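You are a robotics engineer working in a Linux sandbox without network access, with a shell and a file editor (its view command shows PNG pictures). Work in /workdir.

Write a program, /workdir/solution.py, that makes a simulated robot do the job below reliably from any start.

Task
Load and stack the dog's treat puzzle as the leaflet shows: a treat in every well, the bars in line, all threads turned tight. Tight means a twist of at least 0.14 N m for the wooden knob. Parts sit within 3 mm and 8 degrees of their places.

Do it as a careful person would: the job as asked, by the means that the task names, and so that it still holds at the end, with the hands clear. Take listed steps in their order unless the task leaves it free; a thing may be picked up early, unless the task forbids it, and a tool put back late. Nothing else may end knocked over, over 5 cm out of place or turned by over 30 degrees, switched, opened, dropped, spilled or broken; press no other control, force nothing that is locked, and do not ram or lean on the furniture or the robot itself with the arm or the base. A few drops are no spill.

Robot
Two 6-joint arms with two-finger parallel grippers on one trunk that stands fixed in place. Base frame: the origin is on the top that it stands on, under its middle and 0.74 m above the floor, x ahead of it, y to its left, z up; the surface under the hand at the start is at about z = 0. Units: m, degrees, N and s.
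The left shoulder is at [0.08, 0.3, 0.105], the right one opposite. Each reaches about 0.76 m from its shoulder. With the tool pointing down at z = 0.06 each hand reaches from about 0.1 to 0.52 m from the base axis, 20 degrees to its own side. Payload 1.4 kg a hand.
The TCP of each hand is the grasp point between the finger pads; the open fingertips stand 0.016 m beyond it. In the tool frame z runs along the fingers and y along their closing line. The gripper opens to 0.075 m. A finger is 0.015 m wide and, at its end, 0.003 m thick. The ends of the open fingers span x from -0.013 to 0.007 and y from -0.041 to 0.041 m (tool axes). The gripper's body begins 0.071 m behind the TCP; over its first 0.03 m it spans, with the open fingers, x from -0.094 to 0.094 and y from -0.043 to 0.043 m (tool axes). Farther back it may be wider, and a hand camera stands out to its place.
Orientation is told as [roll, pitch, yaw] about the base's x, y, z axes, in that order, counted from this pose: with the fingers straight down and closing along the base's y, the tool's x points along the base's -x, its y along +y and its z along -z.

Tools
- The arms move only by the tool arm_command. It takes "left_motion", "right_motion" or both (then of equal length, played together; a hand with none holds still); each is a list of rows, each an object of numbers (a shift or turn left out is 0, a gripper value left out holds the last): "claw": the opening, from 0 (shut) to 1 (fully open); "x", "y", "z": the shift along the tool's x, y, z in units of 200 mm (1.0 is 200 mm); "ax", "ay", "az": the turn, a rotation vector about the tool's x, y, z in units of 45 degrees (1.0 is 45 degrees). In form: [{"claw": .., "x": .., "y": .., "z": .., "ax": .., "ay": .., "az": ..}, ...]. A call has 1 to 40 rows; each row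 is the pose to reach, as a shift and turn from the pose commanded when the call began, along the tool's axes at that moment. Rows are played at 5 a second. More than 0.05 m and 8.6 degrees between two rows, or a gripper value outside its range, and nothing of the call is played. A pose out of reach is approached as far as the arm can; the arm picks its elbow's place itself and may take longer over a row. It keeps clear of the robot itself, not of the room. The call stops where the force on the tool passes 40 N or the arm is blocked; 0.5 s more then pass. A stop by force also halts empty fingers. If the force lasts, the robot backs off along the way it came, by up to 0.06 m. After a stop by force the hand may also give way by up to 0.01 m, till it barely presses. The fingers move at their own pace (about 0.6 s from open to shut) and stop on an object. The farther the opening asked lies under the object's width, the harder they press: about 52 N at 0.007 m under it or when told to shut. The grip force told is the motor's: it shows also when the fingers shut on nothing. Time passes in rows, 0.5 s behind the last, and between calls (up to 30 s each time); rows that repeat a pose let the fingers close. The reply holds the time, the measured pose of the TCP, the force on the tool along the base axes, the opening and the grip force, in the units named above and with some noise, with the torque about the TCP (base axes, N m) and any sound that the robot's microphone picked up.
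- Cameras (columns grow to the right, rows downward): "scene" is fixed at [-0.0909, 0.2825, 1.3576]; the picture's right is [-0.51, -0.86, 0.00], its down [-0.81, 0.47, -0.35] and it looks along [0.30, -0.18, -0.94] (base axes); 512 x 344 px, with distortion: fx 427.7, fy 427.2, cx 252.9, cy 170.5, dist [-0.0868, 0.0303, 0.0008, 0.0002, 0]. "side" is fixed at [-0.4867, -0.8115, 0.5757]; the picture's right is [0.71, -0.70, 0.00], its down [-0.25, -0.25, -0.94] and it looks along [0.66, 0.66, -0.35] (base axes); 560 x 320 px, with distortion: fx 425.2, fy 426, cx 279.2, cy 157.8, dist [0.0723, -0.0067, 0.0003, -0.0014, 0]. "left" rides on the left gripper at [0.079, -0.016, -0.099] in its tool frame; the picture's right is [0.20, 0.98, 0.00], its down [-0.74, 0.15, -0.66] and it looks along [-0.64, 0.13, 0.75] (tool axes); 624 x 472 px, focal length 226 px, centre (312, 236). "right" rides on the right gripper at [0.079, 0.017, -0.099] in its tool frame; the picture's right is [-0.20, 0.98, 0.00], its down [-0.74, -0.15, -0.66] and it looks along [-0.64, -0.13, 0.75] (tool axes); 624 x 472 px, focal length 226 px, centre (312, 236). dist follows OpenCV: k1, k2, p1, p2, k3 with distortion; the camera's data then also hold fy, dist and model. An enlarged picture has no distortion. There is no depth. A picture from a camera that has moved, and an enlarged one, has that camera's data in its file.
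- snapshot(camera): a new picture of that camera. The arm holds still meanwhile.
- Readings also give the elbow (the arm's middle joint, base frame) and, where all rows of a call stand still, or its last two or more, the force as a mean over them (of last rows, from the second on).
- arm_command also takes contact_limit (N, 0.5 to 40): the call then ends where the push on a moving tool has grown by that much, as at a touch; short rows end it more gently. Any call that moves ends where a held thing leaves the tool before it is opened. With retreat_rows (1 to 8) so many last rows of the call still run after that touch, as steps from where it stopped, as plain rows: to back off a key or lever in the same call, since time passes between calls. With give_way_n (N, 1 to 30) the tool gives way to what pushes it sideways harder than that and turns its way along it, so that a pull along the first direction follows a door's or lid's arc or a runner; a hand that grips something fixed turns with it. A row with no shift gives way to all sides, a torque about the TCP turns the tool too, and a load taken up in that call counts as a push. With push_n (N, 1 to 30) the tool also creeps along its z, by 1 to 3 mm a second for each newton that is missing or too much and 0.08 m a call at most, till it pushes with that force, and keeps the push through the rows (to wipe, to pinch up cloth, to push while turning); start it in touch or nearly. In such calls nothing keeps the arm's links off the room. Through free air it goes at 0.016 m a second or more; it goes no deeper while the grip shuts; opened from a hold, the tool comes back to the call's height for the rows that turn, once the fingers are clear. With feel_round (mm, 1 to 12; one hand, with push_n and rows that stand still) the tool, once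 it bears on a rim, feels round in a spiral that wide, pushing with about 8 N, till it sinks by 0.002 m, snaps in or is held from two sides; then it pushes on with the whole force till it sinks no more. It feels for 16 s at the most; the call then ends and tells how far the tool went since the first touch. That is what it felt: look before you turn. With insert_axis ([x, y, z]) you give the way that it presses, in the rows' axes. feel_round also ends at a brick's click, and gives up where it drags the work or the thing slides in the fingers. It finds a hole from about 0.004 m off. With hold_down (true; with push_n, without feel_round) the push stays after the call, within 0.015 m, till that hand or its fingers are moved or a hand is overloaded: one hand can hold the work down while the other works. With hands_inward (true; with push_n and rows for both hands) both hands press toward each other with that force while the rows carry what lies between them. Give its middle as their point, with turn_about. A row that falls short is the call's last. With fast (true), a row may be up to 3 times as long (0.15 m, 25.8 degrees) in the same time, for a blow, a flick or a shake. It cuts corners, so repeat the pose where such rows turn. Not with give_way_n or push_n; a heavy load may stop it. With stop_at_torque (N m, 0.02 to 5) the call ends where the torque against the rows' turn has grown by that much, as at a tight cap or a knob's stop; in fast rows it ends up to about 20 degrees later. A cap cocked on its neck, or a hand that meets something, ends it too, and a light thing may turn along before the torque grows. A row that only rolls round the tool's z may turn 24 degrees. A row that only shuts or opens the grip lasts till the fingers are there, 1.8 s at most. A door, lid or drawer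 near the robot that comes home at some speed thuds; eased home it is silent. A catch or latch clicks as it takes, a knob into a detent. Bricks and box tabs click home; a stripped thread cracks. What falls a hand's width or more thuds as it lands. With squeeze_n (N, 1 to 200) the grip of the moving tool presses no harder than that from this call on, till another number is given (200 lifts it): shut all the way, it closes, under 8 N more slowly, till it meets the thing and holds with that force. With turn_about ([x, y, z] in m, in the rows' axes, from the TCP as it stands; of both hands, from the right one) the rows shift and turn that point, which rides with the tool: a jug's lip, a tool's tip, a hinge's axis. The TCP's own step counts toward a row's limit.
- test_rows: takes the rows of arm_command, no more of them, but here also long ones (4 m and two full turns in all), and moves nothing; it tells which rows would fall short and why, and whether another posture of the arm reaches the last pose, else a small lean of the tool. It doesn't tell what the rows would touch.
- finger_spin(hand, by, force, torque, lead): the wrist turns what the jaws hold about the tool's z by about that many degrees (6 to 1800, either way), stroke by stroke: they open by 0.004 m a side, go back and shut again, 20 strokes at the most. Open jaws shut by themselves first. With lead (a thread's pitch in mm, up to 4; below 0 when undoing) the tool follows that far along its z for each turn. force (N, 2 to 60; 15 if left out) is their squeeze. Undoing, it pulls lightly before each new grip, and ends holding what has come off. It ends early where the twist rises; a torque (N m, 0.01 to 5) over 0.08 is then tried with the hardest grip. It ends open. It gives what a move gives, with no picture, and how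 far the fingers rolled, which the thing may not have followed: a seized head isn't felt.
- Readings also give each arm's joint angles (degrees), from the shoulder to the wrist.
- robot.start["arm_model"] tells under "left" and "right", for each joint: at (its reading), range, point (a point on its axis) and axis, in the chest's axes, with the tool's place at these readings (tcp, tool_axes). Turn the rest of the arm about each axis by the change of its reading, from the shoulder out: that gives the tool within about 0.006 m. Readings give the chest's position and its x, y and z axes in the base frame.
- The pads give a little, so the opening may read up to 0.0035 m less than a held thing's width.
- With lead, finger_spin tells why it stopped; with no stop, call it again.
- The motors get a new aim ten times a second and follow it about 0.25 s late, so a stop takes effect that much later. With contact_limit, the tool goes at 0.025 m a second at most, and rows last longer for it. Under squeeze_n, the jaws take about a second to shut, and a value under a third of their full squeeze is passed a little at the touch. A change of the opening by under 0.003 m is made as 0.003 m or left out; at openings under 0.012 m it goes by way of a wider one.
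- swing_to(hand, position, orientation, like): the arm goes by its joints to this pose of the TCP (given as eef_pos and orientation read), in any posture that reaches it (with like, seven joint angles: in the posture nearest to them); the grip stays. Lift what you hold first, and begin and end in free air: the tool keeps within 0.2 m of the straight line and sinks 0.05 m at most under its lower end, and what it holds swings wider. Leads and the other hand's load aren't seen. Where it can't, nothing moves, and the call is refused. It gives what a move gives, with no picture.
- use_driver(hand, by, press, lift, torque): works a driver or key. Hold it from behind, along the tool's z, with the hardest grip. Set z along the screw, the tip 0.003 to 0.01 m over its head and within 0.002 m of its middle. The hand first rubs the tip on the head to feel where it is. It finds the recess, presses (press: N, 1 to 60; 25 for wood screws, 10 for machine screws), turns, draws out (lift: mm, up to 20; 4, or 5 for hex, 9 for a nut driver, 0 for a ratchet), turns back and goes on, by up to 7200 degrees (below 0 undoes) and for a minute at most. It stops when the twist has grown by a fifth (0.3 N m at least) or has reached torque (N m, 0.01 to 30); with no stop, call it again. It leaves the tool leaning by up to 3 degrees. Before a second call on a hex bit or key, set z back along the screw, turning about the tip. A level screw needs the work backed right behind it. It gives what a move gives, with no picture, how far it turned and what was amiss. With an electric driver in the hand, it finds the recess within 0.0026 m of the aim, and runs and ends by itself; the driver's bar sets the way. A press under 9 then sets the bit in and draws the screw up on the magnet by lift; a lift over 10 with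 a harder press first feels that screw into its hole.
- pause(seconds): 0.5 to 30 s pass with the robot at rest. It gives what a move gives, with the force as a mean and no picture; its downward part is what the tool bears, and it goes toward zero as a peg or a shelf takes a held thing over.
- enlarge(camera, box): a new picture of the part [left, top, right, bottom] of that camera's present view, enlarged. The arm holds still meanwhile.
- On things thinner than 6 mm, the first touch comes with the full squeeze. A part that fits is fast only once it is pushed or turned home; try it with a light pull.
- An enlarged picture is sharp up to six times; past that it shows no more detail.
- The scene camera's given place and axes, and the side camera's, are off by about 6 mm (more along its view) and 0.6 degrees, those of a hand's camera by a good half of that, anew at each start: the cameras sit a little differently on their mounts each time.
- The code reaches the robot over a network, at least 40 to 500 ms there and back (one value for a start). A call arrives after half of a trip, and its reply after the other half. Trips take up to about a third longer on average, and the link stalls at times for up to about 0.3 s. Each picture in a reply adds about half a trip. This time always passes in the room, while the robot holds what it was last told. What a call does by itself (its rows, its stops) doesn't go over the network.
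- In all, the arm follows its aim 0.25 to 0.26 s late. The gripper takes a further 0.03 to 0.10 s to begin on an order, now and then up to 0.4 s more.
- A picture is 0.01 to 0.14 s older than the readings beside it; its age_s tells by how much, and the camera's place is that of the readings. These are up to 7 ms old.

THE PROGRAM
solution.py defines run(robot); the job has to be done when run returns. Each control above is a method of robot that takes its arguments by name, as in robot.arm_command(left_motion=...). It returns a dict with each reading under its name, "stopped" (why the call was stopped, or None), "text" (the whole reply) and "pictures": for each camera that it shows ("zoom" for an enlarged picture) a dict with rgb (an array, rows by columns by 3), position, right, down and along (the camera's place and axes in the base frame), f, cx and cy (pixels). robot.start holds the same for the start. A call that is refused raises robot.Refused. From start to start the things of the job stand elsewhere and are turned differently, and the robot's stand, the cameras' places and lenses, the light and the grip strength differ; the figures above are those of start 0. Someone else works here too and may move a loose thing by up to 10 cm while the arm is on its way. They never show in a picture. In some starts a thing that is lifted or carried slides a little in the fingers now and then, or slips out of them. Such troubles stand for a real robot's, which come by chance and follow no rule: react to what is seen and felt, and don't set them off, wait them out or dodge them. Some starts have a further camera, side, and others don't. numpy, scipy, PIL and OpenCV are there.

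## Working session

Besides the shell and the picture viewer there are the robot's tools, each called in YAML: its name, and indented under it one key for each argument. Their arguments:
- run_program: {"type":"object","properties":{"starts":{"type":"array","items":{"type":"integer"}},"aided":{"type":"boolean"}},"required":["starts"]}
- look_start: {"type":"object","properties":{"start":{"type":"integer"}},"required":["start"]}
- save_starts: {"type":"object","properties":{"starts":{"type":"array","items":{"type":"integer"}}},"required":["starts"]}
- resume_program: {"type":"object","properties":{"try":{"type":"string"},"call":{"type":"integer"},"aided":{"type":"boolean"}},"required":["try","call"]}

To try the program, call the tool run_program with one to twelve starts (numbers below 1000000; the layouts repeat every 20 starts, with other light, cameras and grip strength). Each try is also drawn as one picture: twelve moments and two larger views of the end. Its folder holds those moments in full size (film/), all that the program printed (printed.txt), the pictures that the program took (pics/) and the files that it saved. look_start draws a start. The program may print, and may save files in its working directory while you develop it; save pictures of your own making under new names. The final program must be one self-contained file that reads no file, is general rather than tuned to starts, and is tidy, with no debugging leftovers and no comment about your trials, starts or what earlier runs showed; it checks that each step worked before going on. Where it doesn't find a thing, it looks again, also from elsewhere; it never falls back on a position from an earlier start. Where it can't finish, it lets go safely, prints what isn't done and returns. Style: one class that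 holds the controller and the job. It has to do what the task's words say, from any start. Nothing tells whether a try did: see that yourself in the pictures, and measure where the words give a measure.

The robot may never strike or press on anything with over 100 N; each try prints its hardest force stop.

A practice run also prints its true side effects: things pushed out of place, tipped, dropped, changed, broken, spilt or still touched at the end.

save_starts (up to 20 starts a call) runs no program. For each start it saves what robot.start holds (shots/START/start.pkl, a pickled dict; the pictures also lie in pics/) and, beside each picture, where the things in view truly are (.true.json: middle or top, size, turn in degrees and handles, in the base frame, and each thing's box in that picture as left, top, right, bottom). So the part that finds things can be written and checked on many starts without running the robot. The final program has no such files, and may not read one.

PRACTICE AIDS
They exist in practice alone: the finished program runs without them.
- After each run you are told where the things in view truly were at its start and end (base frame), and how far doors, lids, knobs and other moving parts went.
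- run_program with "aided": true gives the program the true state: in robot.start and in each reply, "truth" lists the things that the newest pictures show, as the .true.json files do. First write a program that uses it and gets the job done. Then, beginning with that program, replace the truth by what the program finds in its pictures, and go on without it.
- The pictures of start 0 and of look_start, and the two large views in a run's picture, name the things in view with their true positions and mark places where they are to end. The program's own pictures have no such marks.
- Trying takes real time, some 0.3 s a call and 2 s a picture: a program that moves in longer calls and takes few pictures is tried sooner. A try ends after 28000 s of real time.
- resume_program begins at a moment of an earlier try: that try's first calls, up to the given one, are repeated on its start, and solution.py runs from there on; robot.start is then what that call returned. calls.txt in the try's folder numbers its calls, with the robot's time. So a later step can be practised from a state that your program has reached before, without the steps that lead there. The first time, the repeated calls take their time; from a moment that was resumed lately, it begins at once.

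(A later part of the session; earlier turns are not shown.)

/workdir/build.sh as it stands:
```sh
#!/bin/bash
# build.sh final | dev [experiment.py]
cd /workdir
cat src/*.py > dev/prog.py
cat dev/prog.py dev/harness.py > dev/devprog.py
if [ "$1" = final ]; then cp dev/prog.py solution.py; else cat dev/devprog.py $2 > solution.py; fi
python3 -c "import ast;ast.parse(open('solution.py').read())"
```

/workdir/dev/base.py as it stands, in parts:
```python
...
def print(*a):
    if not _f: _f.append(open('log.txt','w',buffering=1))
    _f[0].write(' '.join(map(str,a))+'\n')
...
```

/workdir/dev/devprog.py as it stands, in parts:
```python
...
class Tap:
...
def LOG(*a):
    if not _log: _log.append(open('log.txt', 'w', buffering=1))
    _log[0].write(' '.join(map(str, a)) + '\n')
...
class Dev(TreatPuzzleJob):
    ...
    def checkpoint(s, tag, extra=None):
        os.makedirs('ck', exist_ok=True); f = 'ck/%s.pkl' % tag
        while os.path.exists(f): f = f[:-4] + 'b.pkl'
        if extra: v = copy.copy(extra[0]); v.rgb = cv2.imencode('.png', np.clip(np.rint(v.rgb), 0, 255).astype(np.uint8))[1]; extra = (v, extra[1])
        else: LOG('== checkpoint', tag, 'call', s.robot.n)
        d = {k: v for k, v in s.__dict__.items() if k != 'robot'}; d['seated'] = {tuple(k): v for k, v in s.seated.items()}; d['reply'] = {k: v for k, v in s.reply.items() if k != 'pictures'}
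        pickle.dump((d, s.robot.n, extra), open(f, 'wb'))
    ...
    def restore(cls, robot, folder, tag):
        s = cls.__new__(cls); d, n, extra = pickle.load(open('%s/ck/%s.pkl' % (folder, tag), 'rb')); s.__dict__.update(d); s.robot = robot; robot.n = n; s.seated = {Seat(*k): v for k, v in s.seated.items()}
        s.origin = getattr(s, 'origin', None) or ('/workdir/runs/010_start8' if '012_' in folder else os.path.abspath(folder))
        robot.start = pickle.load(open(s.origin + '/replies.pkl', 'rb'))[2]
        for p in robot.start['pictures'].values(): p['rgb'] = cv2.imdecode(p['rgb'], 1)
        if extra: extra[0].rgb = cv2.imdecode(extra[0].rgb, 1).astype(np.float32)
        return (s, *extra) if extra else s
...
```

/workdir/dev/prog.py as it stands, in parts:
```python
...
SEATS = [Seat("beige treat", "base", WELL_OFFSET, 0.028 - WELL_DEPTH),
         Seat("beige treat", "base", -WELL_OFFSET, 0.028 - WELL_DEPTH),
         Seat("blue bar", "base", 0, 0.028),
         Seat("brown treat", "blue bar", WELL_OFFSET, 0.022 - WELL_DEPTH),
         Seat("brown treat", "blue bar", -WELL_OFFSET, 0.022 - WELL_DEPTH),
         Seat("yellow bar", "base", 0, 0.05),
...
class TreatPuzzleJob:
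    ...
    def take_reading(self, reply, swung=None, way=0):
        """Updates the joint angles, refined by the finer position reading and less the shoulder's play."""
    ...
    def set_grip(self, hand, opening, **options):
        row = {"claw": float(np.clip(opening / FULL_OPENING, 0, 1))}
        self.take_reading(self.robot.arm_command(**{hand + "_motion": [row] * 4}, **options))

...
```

resume_program:
  try: "015_start8"
  call: 244
  aided: true

```text
start 8: the program ran to its end; ended at 764 s after 69 calls; force stops 0; side effects: dp bar red is still touched; dp knob is still touched; picture: runs/016_start8/film.png
truly, at the start (base frame, m): treat puzzle base middle [0.227, 0.084, 0.049], turned -1.0 degrees; beige dog treat middle [0.343, -0.171, 0.011], turned -122.0 degrees; beige dog treat middle [0.305, -0.343, 0.007], turned 146.0 degrees; blue treat bar middle [0.28, 0.33, 0.015], turned -90.0 degrees; brown dog treat middle [0.3, -0.241, 0.011], turned 88.0 degrees; brown dog treat middle [0.245, -0.248, 0.011], turned 16.0 degrees; yellow treat bar middle [0.365, 0.33, 0.015], turned -90.0 degrees; green dog treat middle [0.248, -0.179, 0.011], turned -95.0 degrees; green dog treat middle [0.194, -0.245, 0.011], turned -60.0 degrees; red cover bar middle [0.195, 0.33, 0.011], turned -90.0 degrees; wooden knob middle [0.352, -0.225, 0.02], turned 90.0 degrees; puzzle parts tray middle [0.28, 0.33, 0.007], turned -90.0 degrees; dog treat tray middle [0.27, -0.225, 0.007], turned -90.0 degrees; leaflet middle [0.541, 0.034, 0.133], turned -90.0 degrees
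truly, at the end (base frame, m): treat puzzle base middle [0.226, 0.084, 0.049], turned -1.0 degrees; blue treat bar middle [0.226, 0.084, 0.039], turned 179.0 degrees; yellow treat bar middle [0.227, 0.084, 0.061], turned 179.0 degrees; red cover bar middle [0.227, 0.085, 0.079], turned 179.0 degrees; wooden knob middle [0.227, 0.084, 0.103], turned 6.0 degrees; puzzle parts tray middle [0.28, 0.33, 0.007], turned -90.0 degrees; dog treat tray middle [0.27, -0.225, 0.007], turned -90.0 degrees; leaflet middle [0.541, 0.034, 0.133], turned -90.0 degrees
```

```bash
cd /workdir && W=200 ./L 016 . 1 120 | grep -v "grip.* 0.05 " | sed -E 's/ \[[^]]*\] err/ err/'
```

```text
TRUTH start [('treat ', 0.049, -1.0, 0), ('red co', 0.079, 179.0, 0), ('wooden', 0.11, -1.0, 0)]
 mv 247 l 19 err [-0.6 0.2 -1.3] [0.2 -0.1 -0.3] F [1.1, -1.8, 2.9] op 0.0495
 grip 248 l 0 -> 0.035 13.5
 mv 249 l 36 T err [0.1 -1.4 1.6] [-0.7 -0.1 0.3] F [0.4, -0.5, 0.0] op 0.035
TORQUE [0.07, 0.01, 0.01] [-0.19, -0.1, 0.05]
TRUTH 0 [('treat ', 0.049, -1.0, 0), ('red co', 0.079, 179.0, 0), ('wooden', 0.11, 159.0, 0)]
 mv 252 l 36 err [1.1 -0.3 0.3] [-0. -0.3 0.2] F [1.2, -2.3, 1.1] op 0.0499
 grip 253 l 0 -> 0.035 12.9
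 mv 254 l 36 T err [-0.2 -1.4 3.2] [-0.7 -0.2 0.4] F [0.1, -0.6, 0.4] op 0.035
TORQUE [0.19, 0.09, -0.04] [-0.19, -0.15, 0.08]
TRUTH 1 [('treat ', 0.049, -1.0, 0), ('red co', 0.079, 179.0, 0), ('wooden', 0.109, -40.0, 0)]
 mv 257 l 36 err [0.1 0.8 0.1] [0.1 -0.1 0. ] F [1.6, -2.1, 1.0] op 0.0499
 grip 258 l 0 -> 0.035 12.0
 mv 259 l 36 T err [-0.3 -1.4 2.7] [-0.7 -0.2 0.2] F [1.3, -2.9, 1.7] op 0.035
TORQUE [0.02, 0.05, -0.02] [0.09, 0.05, 0.07]
TRUTH 2 [('treat ', 0.049, -1.0, 0), ('red co', 0.079, 179.0, 0), ('wooden', 0.108, 120.0, 0)]
 mv 262 l 36 err [0.3 -0.6 0.3] [-0.1 -0.2 0. ] F [1.6, -1.8, -0.4] op 0.0499
 grip 263 l 0 -> 0.035 13.0
 mv 264 l 36 T err [0.3 -1.2 2.8] [-0.7 -0.4 0.5] F [1.8, -1.5, 1.0] op 0.0348
TORQUE [0.01, -0.04, -0.02] [-0.09, 0.01, 0.03]
TRUTH 3 [('treat ', 0.049, -1.0, 0), ('red co', 0.079, 179.0, 0), ('wooden', 0.108, -78.0, 0)]
 mv 267 l 36 err [-0.5 0.3 -0.2] [0.1 -0. -0.1] F [2.0, -2.9, 1.1] op 0.0497
 grip 268 l 0 -> 0.0343 11.4
 mv 269 l 36 T err [0.4 -1.4 2.1] [-0.5 -0.4 0.4] F [1.0, -1.5, 1.7] op 0.0341
TORQUE [-0.01, -0.04, -0.01] [-0.04, -0.03, 0.05]
TRUTH 4 [('treat ', 0.049, -1.0, 0), ('red co', 0.079, 179.0, 0), ('wooden', 0.107, 84.0, 0)]
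 mv 272 l 36 err [1.2 -1.4 -0.3] [-0.1 0. 0.2] F [1.8, -2.3, 1.1] op 0.0502
 grip 273 l 0 -> 0.0343 11.1
 mv 274 l 36 T err [0.4 -1.3 3.3] [-0.7 -0.5 0.5] F [2.2, -1.7, 1.0] op 0.0343
TORQUE [0.06, -0.02, -0.04] [-0.11, 0.06, 0.02]
TRUTH 5 [('treat ', 0.049, -1.0, 0), ('red co', 0.079, 179.0, 0), ('wooden', 0.106, -116.0, 0)]
 mv 277 l 36 err [-0.7 0.3 0.6] [0. 0. -0.2] F [1.1, -2.2, 1.0] op 0.0504
 grip 278 l 0 -> 0.0345 8.0
 mv 279 l 36 T err [0.6 -1.2 2.9] [-0.5 -0.4 0.5] F [2.1, -1.9, 2.0] op 0.0345
TORQUE [0.04, 0.02, -0.02] [-0.03, 0.02, 0.05]
TRUTH 6 [('treat ', 0.049, -1.0, 0), ('red co', 0.079, 179.0, 0), ('wooden', 0.105, 44.0, 0)]
 mv 282 l 36 err [0.5 0.5 -0.1] [-0.1 -0.1 0.2] F [1.8, -2.8, 1.5] op 0.0495
 grip 283 l 0 -> 0.0345 13.1
 mv 284 l 36 T err [-0.5 -1.7 2.9] [-0.7 -0.1 0.5] F [2.8, -1.3, 2.2] op 0.0345
TORQUE [0.09, 0.06, -0.07] [-0.04, 0.05, 0.07]
TRUTH 7 [('treat ', 0.049, -1.0, 0), ('red co', 0.079, 179.0, 0), ('wooden', 0.105, -155.0, 0)]
 mv 287 l 36 err [0. 0.5 -0.1] [0.1 0.2 0.2] F [1.6, -2.0, 2.3] op 0.0495
 grip 288 l 0 -> 0.0345 12.8
 mv 289 l 36 T err [0.1 -1.2 2.6] [-0.4 -0.3 0.4] F [2.1, -2.4, 3.4] op 0.0345
TORQUE [0.07, 0.02, -0.03] [-0.15, -0.04, 0.05]
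TRUTH 8 [('treat ', 0.049, -1.0, 0), ('red co', 0.079, 179.0, 0), ('wooden', 0.104, 5.0, 0)]
 mv 292 l 36 err [-0.5 -0.2 -0.2] [0. 0.1 -0.1] F [0.7, -2.7, 0.4] op 0.0495
 grip 293 l 0 -> 0.0345 13.1
 mv 294 l 36 T err [-0.1 -1.5 2.7] [-0.7 -0.1 0.8] F [1.0, -0.2, 1.7] op 0.0345
TORQUE [0.01, 0.07, -0.01] [-0.08, 0.07, 0.05]
TRUTH 9 [('treat ', 0.049, -1.0, 0), ('red co', 0.079, 179.0, 0), ('wooden', 0.103, 166.0, 0)]
 mv 297 l 36 err [0.4 -1.8 -0.1] [-0.1 -0. -0.3] F [2.0, -1.7, 1.3] op 0.0506
 grip 298 l 0 -> 0.0343 9.5
 !! 299 arm_command {'stopped': 'stopped in row 30 (left hand): the torque grew by the amount asked; the commanded pose is now the measured one', 'stopped in row 30 (left hand)': 'the torque grew by t
 mv 299 l 36 T err [0.8 -1.1 4.2] [-1.3 -0.3 35.9] F [-0.8, 1.5, -1.4] op 0.0341
TORQUE [0.03, -0.04, 0.02] [-0.02, -0.03, -0.15]
TRUTH 10 [('treat ', 0.049, -1.0, 0), ('red co', 0.079, 179.0, 0), ('wooden', 0.103, 9.0, 0)]
== checkpoint k3 call 300
step [5.9, -2.5, -120.3] [0.06, -0.01, 0.14] [0.4, -0.6, -0.1]
step [5.7, -2.4, -121.5] [-0.05, -0.13, 0.21] [0.5, -1.9, 0.0]
step [5.5, -2.3, -123.2] [-0.04, -0.06, 0.24] [-0.1, -1.8, 1.7]
step [5.6, -2.3, -125.1] [-0.01, -0.07, 0.28] [1.0, -3.3, 1.8]
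step [5.6, -2.5, -127.3] [0.07, 0.0, 0.27] [0.6, -1.7, 1.7]
step [5.7, -2.4, -129.3] [-0.03, -0.06, 0.28] [0.6, -3.0, 1.4]
step [6.1, -2.4, -131.3] [0.13, 0.11, 0.26] [0.6, -4.1, 3.9]
step [6.1, -2.3, -133.5] [0.1, 0.08, 0.26] [-0.1, -3.1, 3.2]
step [5.9, -2.2, -135.2] [-0.01, -0.07, 0.26] [-0.5, -2.5, 1.7]
step [6.1, -2.0, -137.5] [0.02, -0.02, 0.24] [-0.4, -3.4, 1.9]
step [6.2, -2.0, -139.7] [0.0, -0.08, 0.17] [-0.4, -3.1, 2.3]
step [6.3, -1.7, -141.7] [-0.04, -0.02, 0.11] [0.0, -3.2, 1.6]
TRUTH after [('treat ', 0.049, -1.0, 0), ('red co', 0.079, 179.0, 0), ('wooden', 0.103, 6.0, 0)]
== checkpoint end call 313
```

```bash
cd /workdir && cat > dev/r.py <<'EOF'
def tk(j, tag):
    r=j.robot.snapshot(camera='side'); return [(t['name'][:3],t['centre'][2],t['yaw']) for t in r['truth'] if t['name'] in ('wooden knob','red cover bar','treat puzzle base')]
def run(robot):
    j = Dev.restore(Tap(robot), '/workdir/runs/016_start8', 'k3'); h='left'; seat=SEATS[-1]; arm=j.arms[h]
    try:
        j.take_reading(j.robot.pause(seconds=.5)); LOG(tk(j,'start'))
        def steps(n,d):
            for i in range(n):
                r=j.robot.arm_command(left_motion=[{'az':d/45}]*4); LOG('step',d,r['left_orientation'][2],r['left_torque'][2],r['left_opening'],tk(j,''))
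        j.set_grip(h,.05); j.robot.arm_command(left_motion=[{'z':-.005/.2}]*2); j.robot.arm_command(left_motion=[{'az':-i*9/45} for i in range(1,13)]); j.set_grip(h,0,squeeze_n=200)
        steps(3,-1); steps(4,-8); steps(12,3); steps(10,6)
    except Exception: LOG(traceback.format_exc()); print('EXC', traceback.format_exc()[-200:])
    j.checkpoint('end')
EOF
./build.sh dev dev/r.py
```

```text
(no output)
```

resume_program:
  try: "016_start8"
  call: 304
  aided: true

```text
start 8: the program ran to its end; ended at 809 s after 64 calls; force stops 0; side effects: dp knob is still touched; picture: runs/017_start8/film.png
truly, at the start (base frame, m): treat puzzle base middle [0.227, 0.084, 0.049], turned -1.0 degrees; beige dog treat middle [0.343, -0.171, 0.011], turned -122.0 degrees; beige dog treat middle [0.305, -0.343, 0.007], turned 146.0 degrees; blue treat bar middle [0.28, 0.33, 0.015], turned -90.0 degrees; brown dog treat middle [0.3, -0.241, 0.011], turned 88.0 degrees; brown dog treat middle [0.245, -0.248, 0.011], turned 16.0 degrees; yellow treat bar middle [0.365, 0.33, 0.015], turned -90.0 degrees; green dog treat middle [0.248, -0.179, 0.011], turned -95.0 degrees; green dog treat middle [0.194, -0.245, 0.011], turned -60.0 degrees; red cover bar middle [0.195, 0.33, 0.011], turned -90.0 degrees; wooden knob middle [0.352, -0.225, 0.02], turned 90.0 degrees; puzzle parts tray middle [0.28, 0.33, 0.007], turned -90.0 degrees; dog treat tray middle [0.27, -0.225, 0.007], turned -90.0 degrees; leaflet middle [0.541, 0.034, 0.133], turned -90.0 degrees
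truly, at the end (base frame, m): treat puzzle base middle [0.224, 0.083, 0.049], turned -41.0 degrees; blue treat bar middle [0.223, 0.084, 0.039], turned 140.0 degrees; yellow treat bar middle [0.224, 0.083, 0.061], turned 140.0 degrees; red cover bar middle [0.224, 0.084, 0.079], turned 141.0 degrees; wooden knob middle [0.224, 0.083, 0.103], turned -41.0 degrees; puzzle parts tray middle [0.28, 0.33, 0.007], turned -90.0 degrees; dog treat tray middle [0.27, -0.225, 0.007], turned -90.0 degrees; leaflet middle [0.541, 0.034, 0.133], turned -90.0 degrees
```

```bash
cd /workdir && W=200 ./L 017 . 1 120
```

```text
[('tre', 0.049, -1.0), ('red', 0.079, 179.0), ('woo', 0.103, 6.0)]
 grip 303 l 0.05 -> 0.0504 0.6
 grip 306 l 0 -> 0.035 54.3
step -1 -19.8 -0.23 0.035 [('tre', 0.049, -1.0), ('red', 0.079, 179.0), ('woo', 0.103, 7.0)]
step -1 -19.2 -0.25 0.035 [('tre', 0.049, -1.0), ('red', 0.079, 179.0), ('woo', 0.103, 7.0)]
step -1 -18.4 -0.24 0.035 [('tre', 0.049, -1.0), ('red', 0.079, 179.0), ('woo', 0.103, 8.0)]
step -8 -9.8 -0.18 0.035 [('tre', 0.049, -1.0), ('red', 0.079, 179.0), ('woo', 0.103, 16.0)]
step -8 -1.2 -0.11 0.035 [('tre', 0.049, -1.0), ('red', 0.079, 179.0), ('woo', 0.103, 25.0)]
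step -8 7.0 -0.1 0.035 [('tre', 0.049, -1.0), ('red', 0.079, 179.0), ('woo', 0.103, 33.0)]
step -8 14.9 -0.05 0.035 [('tre', 0.049, -1.0), ('red', 0.079, 179.0), ('woo', 0.103, 41.0)]
step 3 13.8 0.03 0.035 [('tre', 0.049, -1.0), ('red', 0.079, 179.0), ('woo', 0.103, 40.0)]
step 3 11.4 0.08 0.035 [('tre', 0.049, -1.0), ('red', 0.079, 179.0), ('woo', 0.103, 38.0)]
step 3 8.4 0.09 0.035 [('tre', 0.049, -1.0), ('red', 0.079, 179.0), ('woo', 0.103, 35.0)]
step 3 5.2 0.12 0.035 [('tre', 0.049, -1.0), ('red', 0.079, 179.0), ('woo', 0.103, 32.0)]
step 3 2.0 0.08 0.035 [('tre', 0.049, -1.0), ('red', 0.079, 179.0), ('woo', 0.103, 29.0)]
step 3 -0.6 0.1 0.035 [('tre', 0.049, -1.0), ('red', 0.079, 179.0), ('woo', 0.103, 26.0)]
step 3 -3.7 0.08 0.035 [('tre', 0.049, -1.0), ('red', 0.079, 179.0), ('woo', 0.103, 23.0)]
step 3 -6.4 0.11 0.035 [('tre', 0.049, -1.0), ('red', 0.079, 179.0), ('woo', 0.103, 20.0)]
step 3 -9.4 0.12 0.035 [('tre', 0.049, -1.0), ('red', 0.079, 179.0), ('woo', 0.103, 17.0)]
step 3 -12.0 0.17 0.035 [('tre', 0.049, -1.0), ('red', 0.079, 179.0), ('woo', 0.103, 14.0)]
step 3 -15.1 0.22 0.035 [('tre', 0.049, -1.0), ('red', 0.079, 179.0), ('woo', 0.103, 11.0)]
step 3 -17.9 0.22 0.035 [('tre', 0.049, -1.0), ('red', 0.079, 179.0), ('woo', 0.103, 9.0)]
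step 6 -23.4 0.3 0.035 [('tre', 0.049, -1.0), ('red', 0.079, 179.0), ('woo', 0.103, 3.0)]
step 6 -28.3 0.5 0.035 [('tre', 0.049, -1.0), ('red', 0.079, 179.0), ('woo', 0.103, -1.0)]
step 6 -32.8 0.68 0.035 [('tre', 0.049, -5.0), ('red', 0.079, 175.0), ('woo', 0.103, -6.0)]
step 6 -38.4 0.77 0.035 [('tre', 0.049, -11.0), ('red', 0.079, 170.0), ('woo', 0.103, -11.0)]
step 6 -45.4 0.66 0.035 [('tre', 0.049, -17.0), ('red', 0.079, 163.0), ('woo', 0.103, -18.0)]
step 6 -50.9 0.68 0.035 [('tre', 0.049, -23.0), ('red', 0.079, 158.0), ('woo', 0.103, -23.0)]
step 6 -56.9 0.72 0.035 [('tre', 0.049, -28.0), ('red', 0.079, 153.0), ('woo', 0.103, -29.0)]
step 6 -63.5 0.64 0.0348 [('tre', 0.049, -32.0), ('red', 0.079, 149.0), ('woo', 0.103, -33.0)]
step 6 -68.5 0.74 0.0348 [('tre', 0.049, -35.0), ('red', 0.079, 146.0), ('woo', 0.103, -36.0)]
step 6 -74.2 0.85 0.0348 [('tre', 0.049, -41.0), ('red', 0.079, 141.0), ('woo', 0.103, -41.0)]
== checkpoint end call 364
```

```bash
cd /workdir && ls && wc -l src/*.py dev/*.py && cat build.sh && cat src/00_head.py src/10_core.py
```

```text
L
build.sh
dev
mont.py
pics
runs
shots
solution.py
src
start0
view
   204 src/00_head.py
   161 src/10_core.py
   140 src/20_motion.py
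   165 src/30_vision.py
    63 src/50_plan.py
   103 src/60_actions.py
    23 src/70_job.py
     3 src/99_run.py
    54 dev/base.py
   961 dev/devprog.py
    20 dev/e1.py
    33 dev/e2.py
    30 dev/e3.py
    16 dev/e4.py
    29 dev/e5.py
    23 dev/e6.py
    11 dev/e7.py
    25 dev/fr.py
    99 dev/harness.py
    29 dev/kin.py
    19 dev/m1.py
    31 dev/m10.py
    22 dev/m11.py
    25 dev/m2.py
    36 dev/m3.py
    48 dev/m4.py
    27 dev/m5.py
    30 dev/m6.py
    34 dev/m7.py
    37 dev/m8.py
    23 dev/m9.py
    70 dev/meas.py
   862 dev/prog.py
    13 dev/r.py
  3469 total
#!/bin/bash
# build.sh final | dev [experiment.py]
cd /workdir
cat src/*.py > dev/prog.py
cat dev/prog.py dev/harness.py > dev/devprog.py
if [ "$1" = final ]; then cp dev/prog.py solution.py; else cat dev/devprog.py $2 > solution.py; fi
python3 -c "import ast;ast.parse(open('solution.py').read())"
"""Loads and stacks the dog's treat puzzle.

The scene camera finds the things. Edge models of the parts, fitted to the pictures, feed one Kalman
filter that holds the poses of all things together with the errors of the arms and cameras. The arms
are driven in joint space with their friction compensated, and every step is checked by eye.
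"""
from collections import namedtuple
from types import SimpleNamespace

import cv2
import numpy as np
from scipy.spatial.transform import Rotation

HANDS = ("left", "right")
DOWN = np.diag([-1.0, 1.0, -1.0, 1.0])
FULL_OPENING = 0.075
JOINTS = [0, 1, 3, 4, 5, 6]
FRICTION_LAG = np.radians([0.38, 0, 0.55, 0.38, 0.3, 0.3])
LAG_PER_METRE_OF_REACH = np.radians([0, 1.8, 0, 0, 0, 0])
LEAST_ELBOW_BEND = np.radians(36)
SHOULDER_PLAY = np.radians(0.14)
WOBBLE = np.radians([0.08, 0.05, 0.05, 0.1, 0.1, 0.1])

WELL_OFFSET = 0.068
WELL_DEPTH = 0.017
POST_TOP = 0.099
TRAY_FLOOR = 0.004
FINGERTIP = np.array([0.003, 0, 0.016])

# The leaflet's steps: what goes on what, how far along its length and how far above its underside.
Seat = namedtuple("Seat", "part support along height")
SEATS = [Seat("beige treat", "base", WELL_OFFSET, 0.028 - WELL_DEPTH),
         Seat("beige treat", "base", -WELL_OFFSET, 0.028 - WELL_DEPTH),
         Seat("blue bar", "base", 0, 0.028),
         Seat("brown treat", "blue bar", WELL_OFFSET, 0.022 - WELL_DEPTH),
         Seat("brown treat", "blue bar", -WELL_OFFSET, 0.022 - WELL_DEPTH),
         Seat("yellow bar", "base", 0, 0.05),
         Seat("green treat", "yellow bar", WELL_OFFSET, 0.022 - WELL_DEPTH),
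         Seat("green treat", "yellow bar", -WELL_OFFSET, 0.022 - WELL_DEPTH),
         Seat("red bar", "base", 0, 0.072),
         Seat("knob", "base", 0, 0.086)]

# How each kind of thing is taken: the fingertips' height above its underside, its width there, the openings to
# come with, the tool's tilts about the closing line (best first), the squeeze, and the height to look from.
Grip = namedtuple("Grip", "tip width openings tilts force hover")
GRIPS = {"treat": Grip(0.005, 0.017, (0.032, 0.026), (20, 15, 25, 10, 30, 35), 20, 0.03),
         "bar": Grip(0.005, 0.056, (0.072,), (10, 0, 20, 30), 200, 0.035),
         "cover": Grip(0.0035, 0.056, (0.072,), (10, 0, 20, 30), 200, 0.035),
         "knob": Grip(0.007, 0.035, (0.055, 0.046), (0, 10, 20, 30), 30, 0.04),
         "base": Grip(0.042, 0.012, (0.04,), (10, 0, 20, 30), 200, 0.07)}


def disc(x, y, radius, bottom, top):
    return (x, y, radius, radius, radius, bottom, top)


def shape(solids, holes=(), spacing=0.005, fillet=0.0):
    """Upright prisms (x, y, half length, half width, corner radius, bottom, top) grown by a fillet, less holes."""
    return SimpleNamespace(solids=list(solids), holes=list(holes), spacing=spacing, fillet=fillet,
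                           height=solids[0][6] + fillet)


def wells(top):
    return [disc(side * WELL_OFFSET, 0, 0.022, top - WELL_DEPTH, top) for side in (1, -1)]


def tray(half_length, half_width):
    return shape([(0, 0, half_length, half_width, 0.012, 0.002, 0.0135)],
                 [(0, 0, half_length - 0.004, half_width - 0.004, 0.009, TRAY_FLOOR, 0.014)], 0.01, 0.0005)


SHAPES = {
    "base": shape([(0, 0, 0.12, 0.055, 0.025, 0.003, 0.028), disc(0, 0, 0.006, 0.028, 0.085),
                   disc(0, 0, 0.004, 0.087, POST_TOP)], wells(0.028)),
    "bar": shape([(0, 0, 0.1, 0.028, 0.0205, 0, 0.022)], wells(0.022) + [disc(0, 0, 0.0066, -0.01, 0.022)]),
    "cover": shape([(0, 0, 0.1, 0.028, 0.0205, 0, 0.014)], [disc(0, 0, 0.0066, -0.01, 0.014)]),
    "treat": shape([(0, 0, 0.012, 0.0026, 0.001, 0.003, 0.01)]
                   + [disc(x, y, 0.0025, 0.003, 0.01) for x in (-0.0119, 0.0119) for y in (-0.0043, 0.0043)],
                   spacing=0.0008, fillet=0.003),
    "knob": shape([disc(0, 0, 0.0145, 0.018, 0.0285), disc(0, 0, 0.009, 0.0022, 0.016)], spacing=0.0015, fillet=0.003),
    "treat tray": tray(0.1195, 0.0995),
    "parts tray": tray(0.1345, 0.1245),
}

# Straight stretches of one finger's outline, in the tool frame with y counted from its pad.
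FINGER_EDGES = 1e-3 * np.array([[[6.8, 3.55, 11], [6.8, 6.77, -7]],
                                [[7.05, 9.57, -17], [7.15, 17.46, -36]],
                                [[-16.5, 0.17, 2], [-37.9, 1.56, -22]],
                                [[6.1, 0.5, 16], [6.1, 1.1, 16]]])
# Cuts through one finger: z, least x, greatest x, thickness.
FINGER_CUTS = 1e-3 * np.array([[16, -0.5, 6.3, 2.7], [2, -16.5, 6.8, 5.2], [-13, -30, 7, 8], [-27, -43, 7, 13.7],
                               [-42, -68, 7, 20], [-48, -94, 7, 22], [-60, -94, 7, 22]])


def frame(position=(0, 0, 0), rotvec=(0, 0, 0)):
    """Homogeneous transforms; leading dimensions are kept."""
    position, rotvec = np.broadcast_arrays(np.asarray(position, float), np.asarray(rotvec, float))
    pose = np.tile(np.eye(4), position.shape[:-1] + (1, 1))
    pose[..., :3, :3] = Rotation.from_rotvec(rotvec.reshape(-1, 3).copy()).as_matrix().reshape(rotvec.shape + (3,))
    pose[..., :3, 3] = position
    return pose


def turn(axis, angle):
    return frame(rotvec=np.multiply.outer(angle, np.eye(3)["xyz".index(axis)]))


def up(height):
    return frame(np.multiply.outer(height, [0, 0, 1]))


HALF_TURNS = turn("z", np.array([0, np.pi]))


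def inverse(pose):
    return np.linalg.inv(pose)


def rotvec_of(pose):
    return Rotation.from_matrix(pose[..., :3, :3].reshape(-1, 3, 3)).as_rotvec().reshape(pose.shape[:-2] + (3,))


def heading(pose):
    return np.arctan2(pose[..., 1, 0], pose[..., 0, 0])


def lean(pose):
    return np.arccos(np.clip(pose[..., 2, 2], -1, 1))


def wrap(angle, period=2 * np.pi):
    return (angle + period / 2) % period - period / 2


def apply(pose, points):
    return points @ np.swapaxes(pose[..., :3, :3], -1, -2) + pose[..., None, :3, 3]


def unit(vectors):
    return vectors / (np.linalg.norm(vectors, axis=-1, keepdims=True) + 1e-12)


def prism_distance(prism, points):
    x, y, half_length, half_width, radius, bottom, top = prism
    along = np.abs(points[..., 0] - x) - half_length + radius
    across = np.abs(points[..., 1] - y) - half_width + radius
    side = np.hypot(np.maximum(along, 0), np.maximum(across, 0)) + np.minimum(np.maximum(along, across), 0) - radius
    end = np.maximum(bottom - points[..., 2], points[..., 2] - top)
    return np.hypot(np.maximum(side, 0), np.maximum(end, 0)) + np.minimum(np.maximum(side, end), 0)


def shape_distance(form, points):
    """Signed distance of points, given in the shape's own frame."""
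    distance = np.min([prism_distance(solid, points) for solid in form.solids], axis=0) - form.fillet
    for hole in form.holes:
        distance = np.maximum(distance, -prism_distance(hole[:6] + (1.0,), points))
    return distance


def outline(prism, spacing):
    """Points around a prism at height 0 and their outward normals."""
    x, y, half_length, half_width, radius = prism[:5]
    core = np.array([half_length - radius, half_width - radius, 0])
    count = max(4, round(np.pi / 2 * radius / spacing))
    points, normals = [], []
    for quarter in range(4):
        angles = (quarter + np.append(np.arange(count) + 0.5, [count, count + 0.5]) / count) * np.pi / 2
        ways = np.stack([np.cos(angles), np.sin(angles), 0 * angles], axis=1)
        corner, following = core * np.sign(ways[0]), core * np.sign(ways[-1])
        steps = round(np.linalg.norm(following - corner) / spacing)
        points += [corner] * count + [corner + (following - corner) * (i + 0.5) / steps for i in range(steps)]
        normals += list(ways[:count]) + [ways[count]] * steps
    return np.array(points) + radius * np.array(normals) + [x, y, 0], np.array(normals)


def edge_points(form, eye):
    """The edges that an eye may see, as rows of point, tangent and outward direction."""
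    rows, z = [], np.array([0, 0, 1.0])
    for solid in form.solids:
        points, normals = outline(solid, form.spacing)
        bottom, top = solid[5:]
        facing = np.sum((eye - points) * normals, axis=1, keepdims=True)
        outward = unit(normals * abs(eye[2] - top) - z * facing)
        rows.append(np.stack([points + z * np.where(facing > 0, bottom, top), np.cross(z, normals), outward], axis=1))
        if not form.fillet:
            rows.append(np.stack([points + z * top, np.cross(z, normals), normals], axis=1)[facing[:, 0] > 0])
        offset = eye - [solid[0], solid[1], eye[2]]
        if solid[2] == solid[4] and np.linalg.norm(offset) > 2 * solid[4]:
            for side in (1, -1):
                normal = turn("z", side * np.arccos(solid[4] / np.linalg.norm(offset)))[:3, :3] @ unit(offset)
                for height in np.arange(bottom + form.spacing, top - form.spacing / 2, 1.5 * form.spacing):
                    rows.append([[[solid[0], solid[1], height] + solid[4] * normal, z, normal]])
    for hole in [] if form.fillet else form.holes:
        points, normals = outline(hole, 0.6 * form.spacing)
        rows.append(np.stack([points + z * hole[6], np.cross(z, normals), z + 0 * normals], axis=1))
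    rows = np.concatenate(rows)
    rows[:, 0] += form.fillet * rows[:, 2]
    return rows


class Trouble(Exception):
    """A step didn't work out."""


class TreatPuzzleJob:
    """The controller and the job."""

    def __init__(self, robot):
        self.robot = robot
        self.reply = robot.start
        self.random = np.random.default_rng(0)
        self.state, self.covariance, self.slots = np.zeros(0), np.zeros((0, 0)), {}
        self.things = {}
        self.leaflet_foot = np.inf
        self.arms = {}
        self.seated = {}
        self.mounts = {"scene": self.stated_camera("scene")}
        for hand in HANDS:
            self.set_up_arm(hand)
        self.reset_belief("scene mount", np.r_[0.005, 0.005, 0.009, np.radians([0.5, 0.5, 0.5])])

    # ---- Kinematics ----

    def set_up_arm(self, hand):
        """Reduces the arm's model to a planar linkage, with points written as radius + i * height."""
        start = self.robot.start
        model = start["arm_model"][hand]
        joints = np.radians(model["at"])[JOINTS]
        points = np.array(model["point"])[JOINTS] + start["chest position"]
        axes = np.array(model["axis"])[JOINTS]
        tool = frame(np.add(model["tcp"], start["chest position"]), rotvec_of(np.transpose(model["tool_axes"])))
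        wrist = points[4] + axes[4] * np.dot(points[5] - points[4], axes[4])
        linkage = np.vstack([points[1:4], wrist]) - points[0]
        linkage = linkage @ np.cross(axes[1], [0, 0, 1]) + 1j * linkage[:, 2]
        self.arms[hand] = SimpleNamespace(
            foot=points[0], shoulder=linkage[0], links=np.diff(linkage) * np.exp(1j * np.cumsum(joints[1:4])),
            signs=np.sign([axes[0, 2], axes[4, 0], axes[5, 2]]), tip=tool[:3, :3].T @ (tool[:3, 3] - wrist),
            limits=np.radians(model["range"])[JOINTS].T, joints=joints, command=tool, load=np.zeros(6))
        self.mounts[hand] = inverse(tool) @ self.stated_camera(hand)
        # Errors: joint zeros, the foot's shift and tilt, the shoulder's sag, the camera's place on the hand.
        self.reset_belief(hand, np.r_[np.radians([0.5, 0.3, 0.3, 3.5, 1.5, 2]), 0.005, 0.004, 0.005,
                                      np.radians([0.3, 0.5, 0.01, 0.15])])
        self.reset_belief(hand + " mount", np.r_[0.0025, 0.0025, 0.004, np.radians([0.25, 0.25, 0.25])])
        self.reset_belief(hand + " wobble", WOBBLE)

    def forward(self, hand, joints):
        """The tool's pose as the robot reads it at these joint angles."""
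        arm = self.arms[hand]
        pitches = np.cumsum(joints[..., 1:4], axis=-1)
        wrist = arm.shoulder + np.sum(arm.links * np.exp(-1j * pitches), axis=-1)
        return (frame(arm.foot) @ turn("z", arm.signs[0] * joints[..., 0])
                @ frame(np.stack([wrist.real, 0 * wrist.real, wrist.imag], axis=-1))
                @ turn("y", pitches[..., 2] - np.pi) @ turn("x", arm.signs[1] * (joints[..., 4] - np.pi / 2))
                @ turn("z", arm.signs[2] * joints[..., 5]) @ DOWN @ frame(arm.tip))

    def backward(self, hand, pose):
        """The joint angles at which the robot reads this pose, whether within their limits or not."""
        arm = self.arms[hand]
        wrist = frame(-arm.foot) @ pose @ frame(-arm.tip) @ DOWN
        swing = np.arctan2(wrist[..., 1, 3], wrist[..., 0, 3])
        wrist = turn("z", -swing) @ wrist
        pitch = np.arctan2(wrist[..., 0, 2], wrist[..., 2, 2]) + np.pi
        tilt = -np.arcsin(np.clip(wrist[..., 1, 2], -1, 1))
        roll = np.arctan2(wrist[..., 1, 0], wrist[..., 1, 1])
        span = wrist[..., 0, 3] + 1j * wrist[..., 2, 3] - arm.shoulder - arm.links[2] * np.exp(-1j * pitch)
        upper, fore = np.abs(arm.links[:2])
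        rise = np.arccos(np.clip((upper ** 2 + np.abs(span) ** 2 - fore ** 2) / (2 * upper * np.abs(span)), -1, 1))
        elbow = upper * np.exp(1j * (np.angle(span) + rise))
        second = np.angle(arm.links[0] / elbow)
        third = wrap(np.angle(arm.links[1] / (span - elbow)) - second)
        return np.stack([arm.signs[0] * swing, second, third, pitch - second - third,
                         arm.signs[1] * tilt + np.pi / 2, arm.signs[2] * roll], axis=-1)

    def arm_errors(self, hand, joints, state):
        """The estimated joint errors and the displacement of the whole arm."""
        arm, errors = self.arms[hand], state[..., self.slots[hand]]
        reach = np.sum(arm.links * np.exp(-1j * np.cumsum(joints[..., 1:4], axis=-1)), axis=-1).real
        sag = (np.radians(0.25) + errors[..., 12]) * (reach / 0.3 - 1)
        offsets = errors[..., :6] + state[..., self.slots[hand + " wobble"]] + np.multiply.outer(sag, np.eye(6)[1])
        # A wrong zero of the wrist's pitch turns the hand about its fingertips rather than about the joint.
        shift = errors[..., 6:9] + np.multiply.outer(errors[..., 3], [0.24, 0, -0.045])
        return offsets, frame(arm.foot + shift, errors[..., 9:12]) @ frame(-arm.foot)

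    def tool_at(self, hand, joints, state=None):
        """Where the tool truly is at these joint angles."""
        offsets, displacement = self.arm_errors(hand, joints, self.state if state is None else state)
        return displacement @ self.forward(hand, joints + offsets)

    def joints_for(self, hand, pose):
        """The joint angles that truly put the tool at this pose."""
        joints = self.backward(hand, inverse(self.arm_errors(hand, np.zeros(6), self.state)[1]) @ pose)
        return joints - self.arm_errors(hand, joints, self.state)[0]

    def stretch(self, hand, pose):
        return np.linalg.norm(pose[..., :2, 3] - self.arms[hand].foot[:2], axis=-1)

    def joint_room(self, hand, joints):
        """How far the joints are from a limit, in degrees; 4 mm from the robot's own body count as a degree."""
        arm = self.arms[hand]
        spheres = apply(self.forward(hand, joints), np.array([[0.091, self.mounts[hand][1, 3], -0.088],
                                                              [-0.038, 0, -0.05]]))
        from_foot = np.linalg.norm(spheres - np.clip(spheres, [*arm.foot[:2], 0], [*arm.foot[:2], 0.09]), axis=-1)
        from_trunk = np.linalg.norm(spheres[..., :2], axis=-1)
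        body = np.minimum(from_foot - [0.077, 0.14], from_trunk - [0.05, 0.09]).min(axis=-1)
        limits = np.minimum(joints - arm.limits[0], arm.limits[1] - joints).min(axis=-1)
        return np.minimum(np.degrees(np.minimum(limits, joints[..., 2] - LEAST_ELBOW_BEND)), body / 0.004)

    # ---- What is believed about the things ----

    def reset_belief(self, name, spread):
        if name not in self.slots:
            self.slots[name] = np.arange(len(spread)) + len(self.state)
            self.state = np.pad(self.state, (0, len(spread)))
            self.covariance = np.pad(self.covariance, (0, len(spread)))
        self.fade_belief(name, 0, spread)

    def fade_belief(self, name, kept, spread):
        slot = self.slots[name]
        self.state[slot] *= kept
        self.covariance[slot, :] *= kept
        self.covariance[:, slot] *= kept
        self.covariance[slot, slot] += (1 - kept ** 2) * np.square(spread)

    def believe(self, name, kind, pose, millimetres, degrees, parent=None):
        """Enters a thing at a pose in the base frame; from now on it rides with its parent, a hand or a thing."""
        self.things[name] = SimpleNamespace(kind=kind, parent=parent, anchor=inverse(self.pose(parent)) @ pose)
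        self.reset_belief(name, np.r_[1e-3 * np.array(millimetres), np.radians(degrees)])

    def doubt(self, name, millimetres, degrees):
        """Allows for a thing having moved."""
        slot = self.slots[name]
        self.covariance[slot, slot] += np.square(np.r_[1e-3 * np.array(millimetres), np.radians(degrees)])

    def pose(self, name, state=None):
        """The true pose of a hand's tool, or of the middle of a thing's underside."""
        state = self.state if state is None else state
        if name is None:
            return np.eye(4)
        if name in HANDS:
            return self.tool_at(name, self.arms[name].joints, state)
        thing, error = self.things[name], state[..., self.slots[name]]
        return self.pose(thing.parent, state) @ thing.anchor @ frame(error[..., :3], error[..., 3:])

    def form(self, name):
        return SHAPES[self.things[name].kind]

    def corners(self, name):
        """Points around the bottom and top of a thing, in its own frame."""
        form = self.form(name)
        rings = [(outline(solid, 0.01), height) for solid in form.solids
                 for height in (solid[5] - form.fillet, solid[6] + form.fillet)]
        return np.vstack([points + form.fillet * normals + [0, 0, height] for (points, normals), height in rings])

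    def held_by(self, hand):
        return next((name for name, thing in self.things.items() if thing.parent == hand), None)

    def opening(self, hand):
        return self.reply[hand + "_opening"]

    def distance_to(self, names, points):
        distance = np.full(points.shape[:-1], np.inf)
        for name in names:
            distance = np.minimum(distance, shape_distance(self.form(name), apply(inverse(self.pose(name)), points)))
        return distance
```

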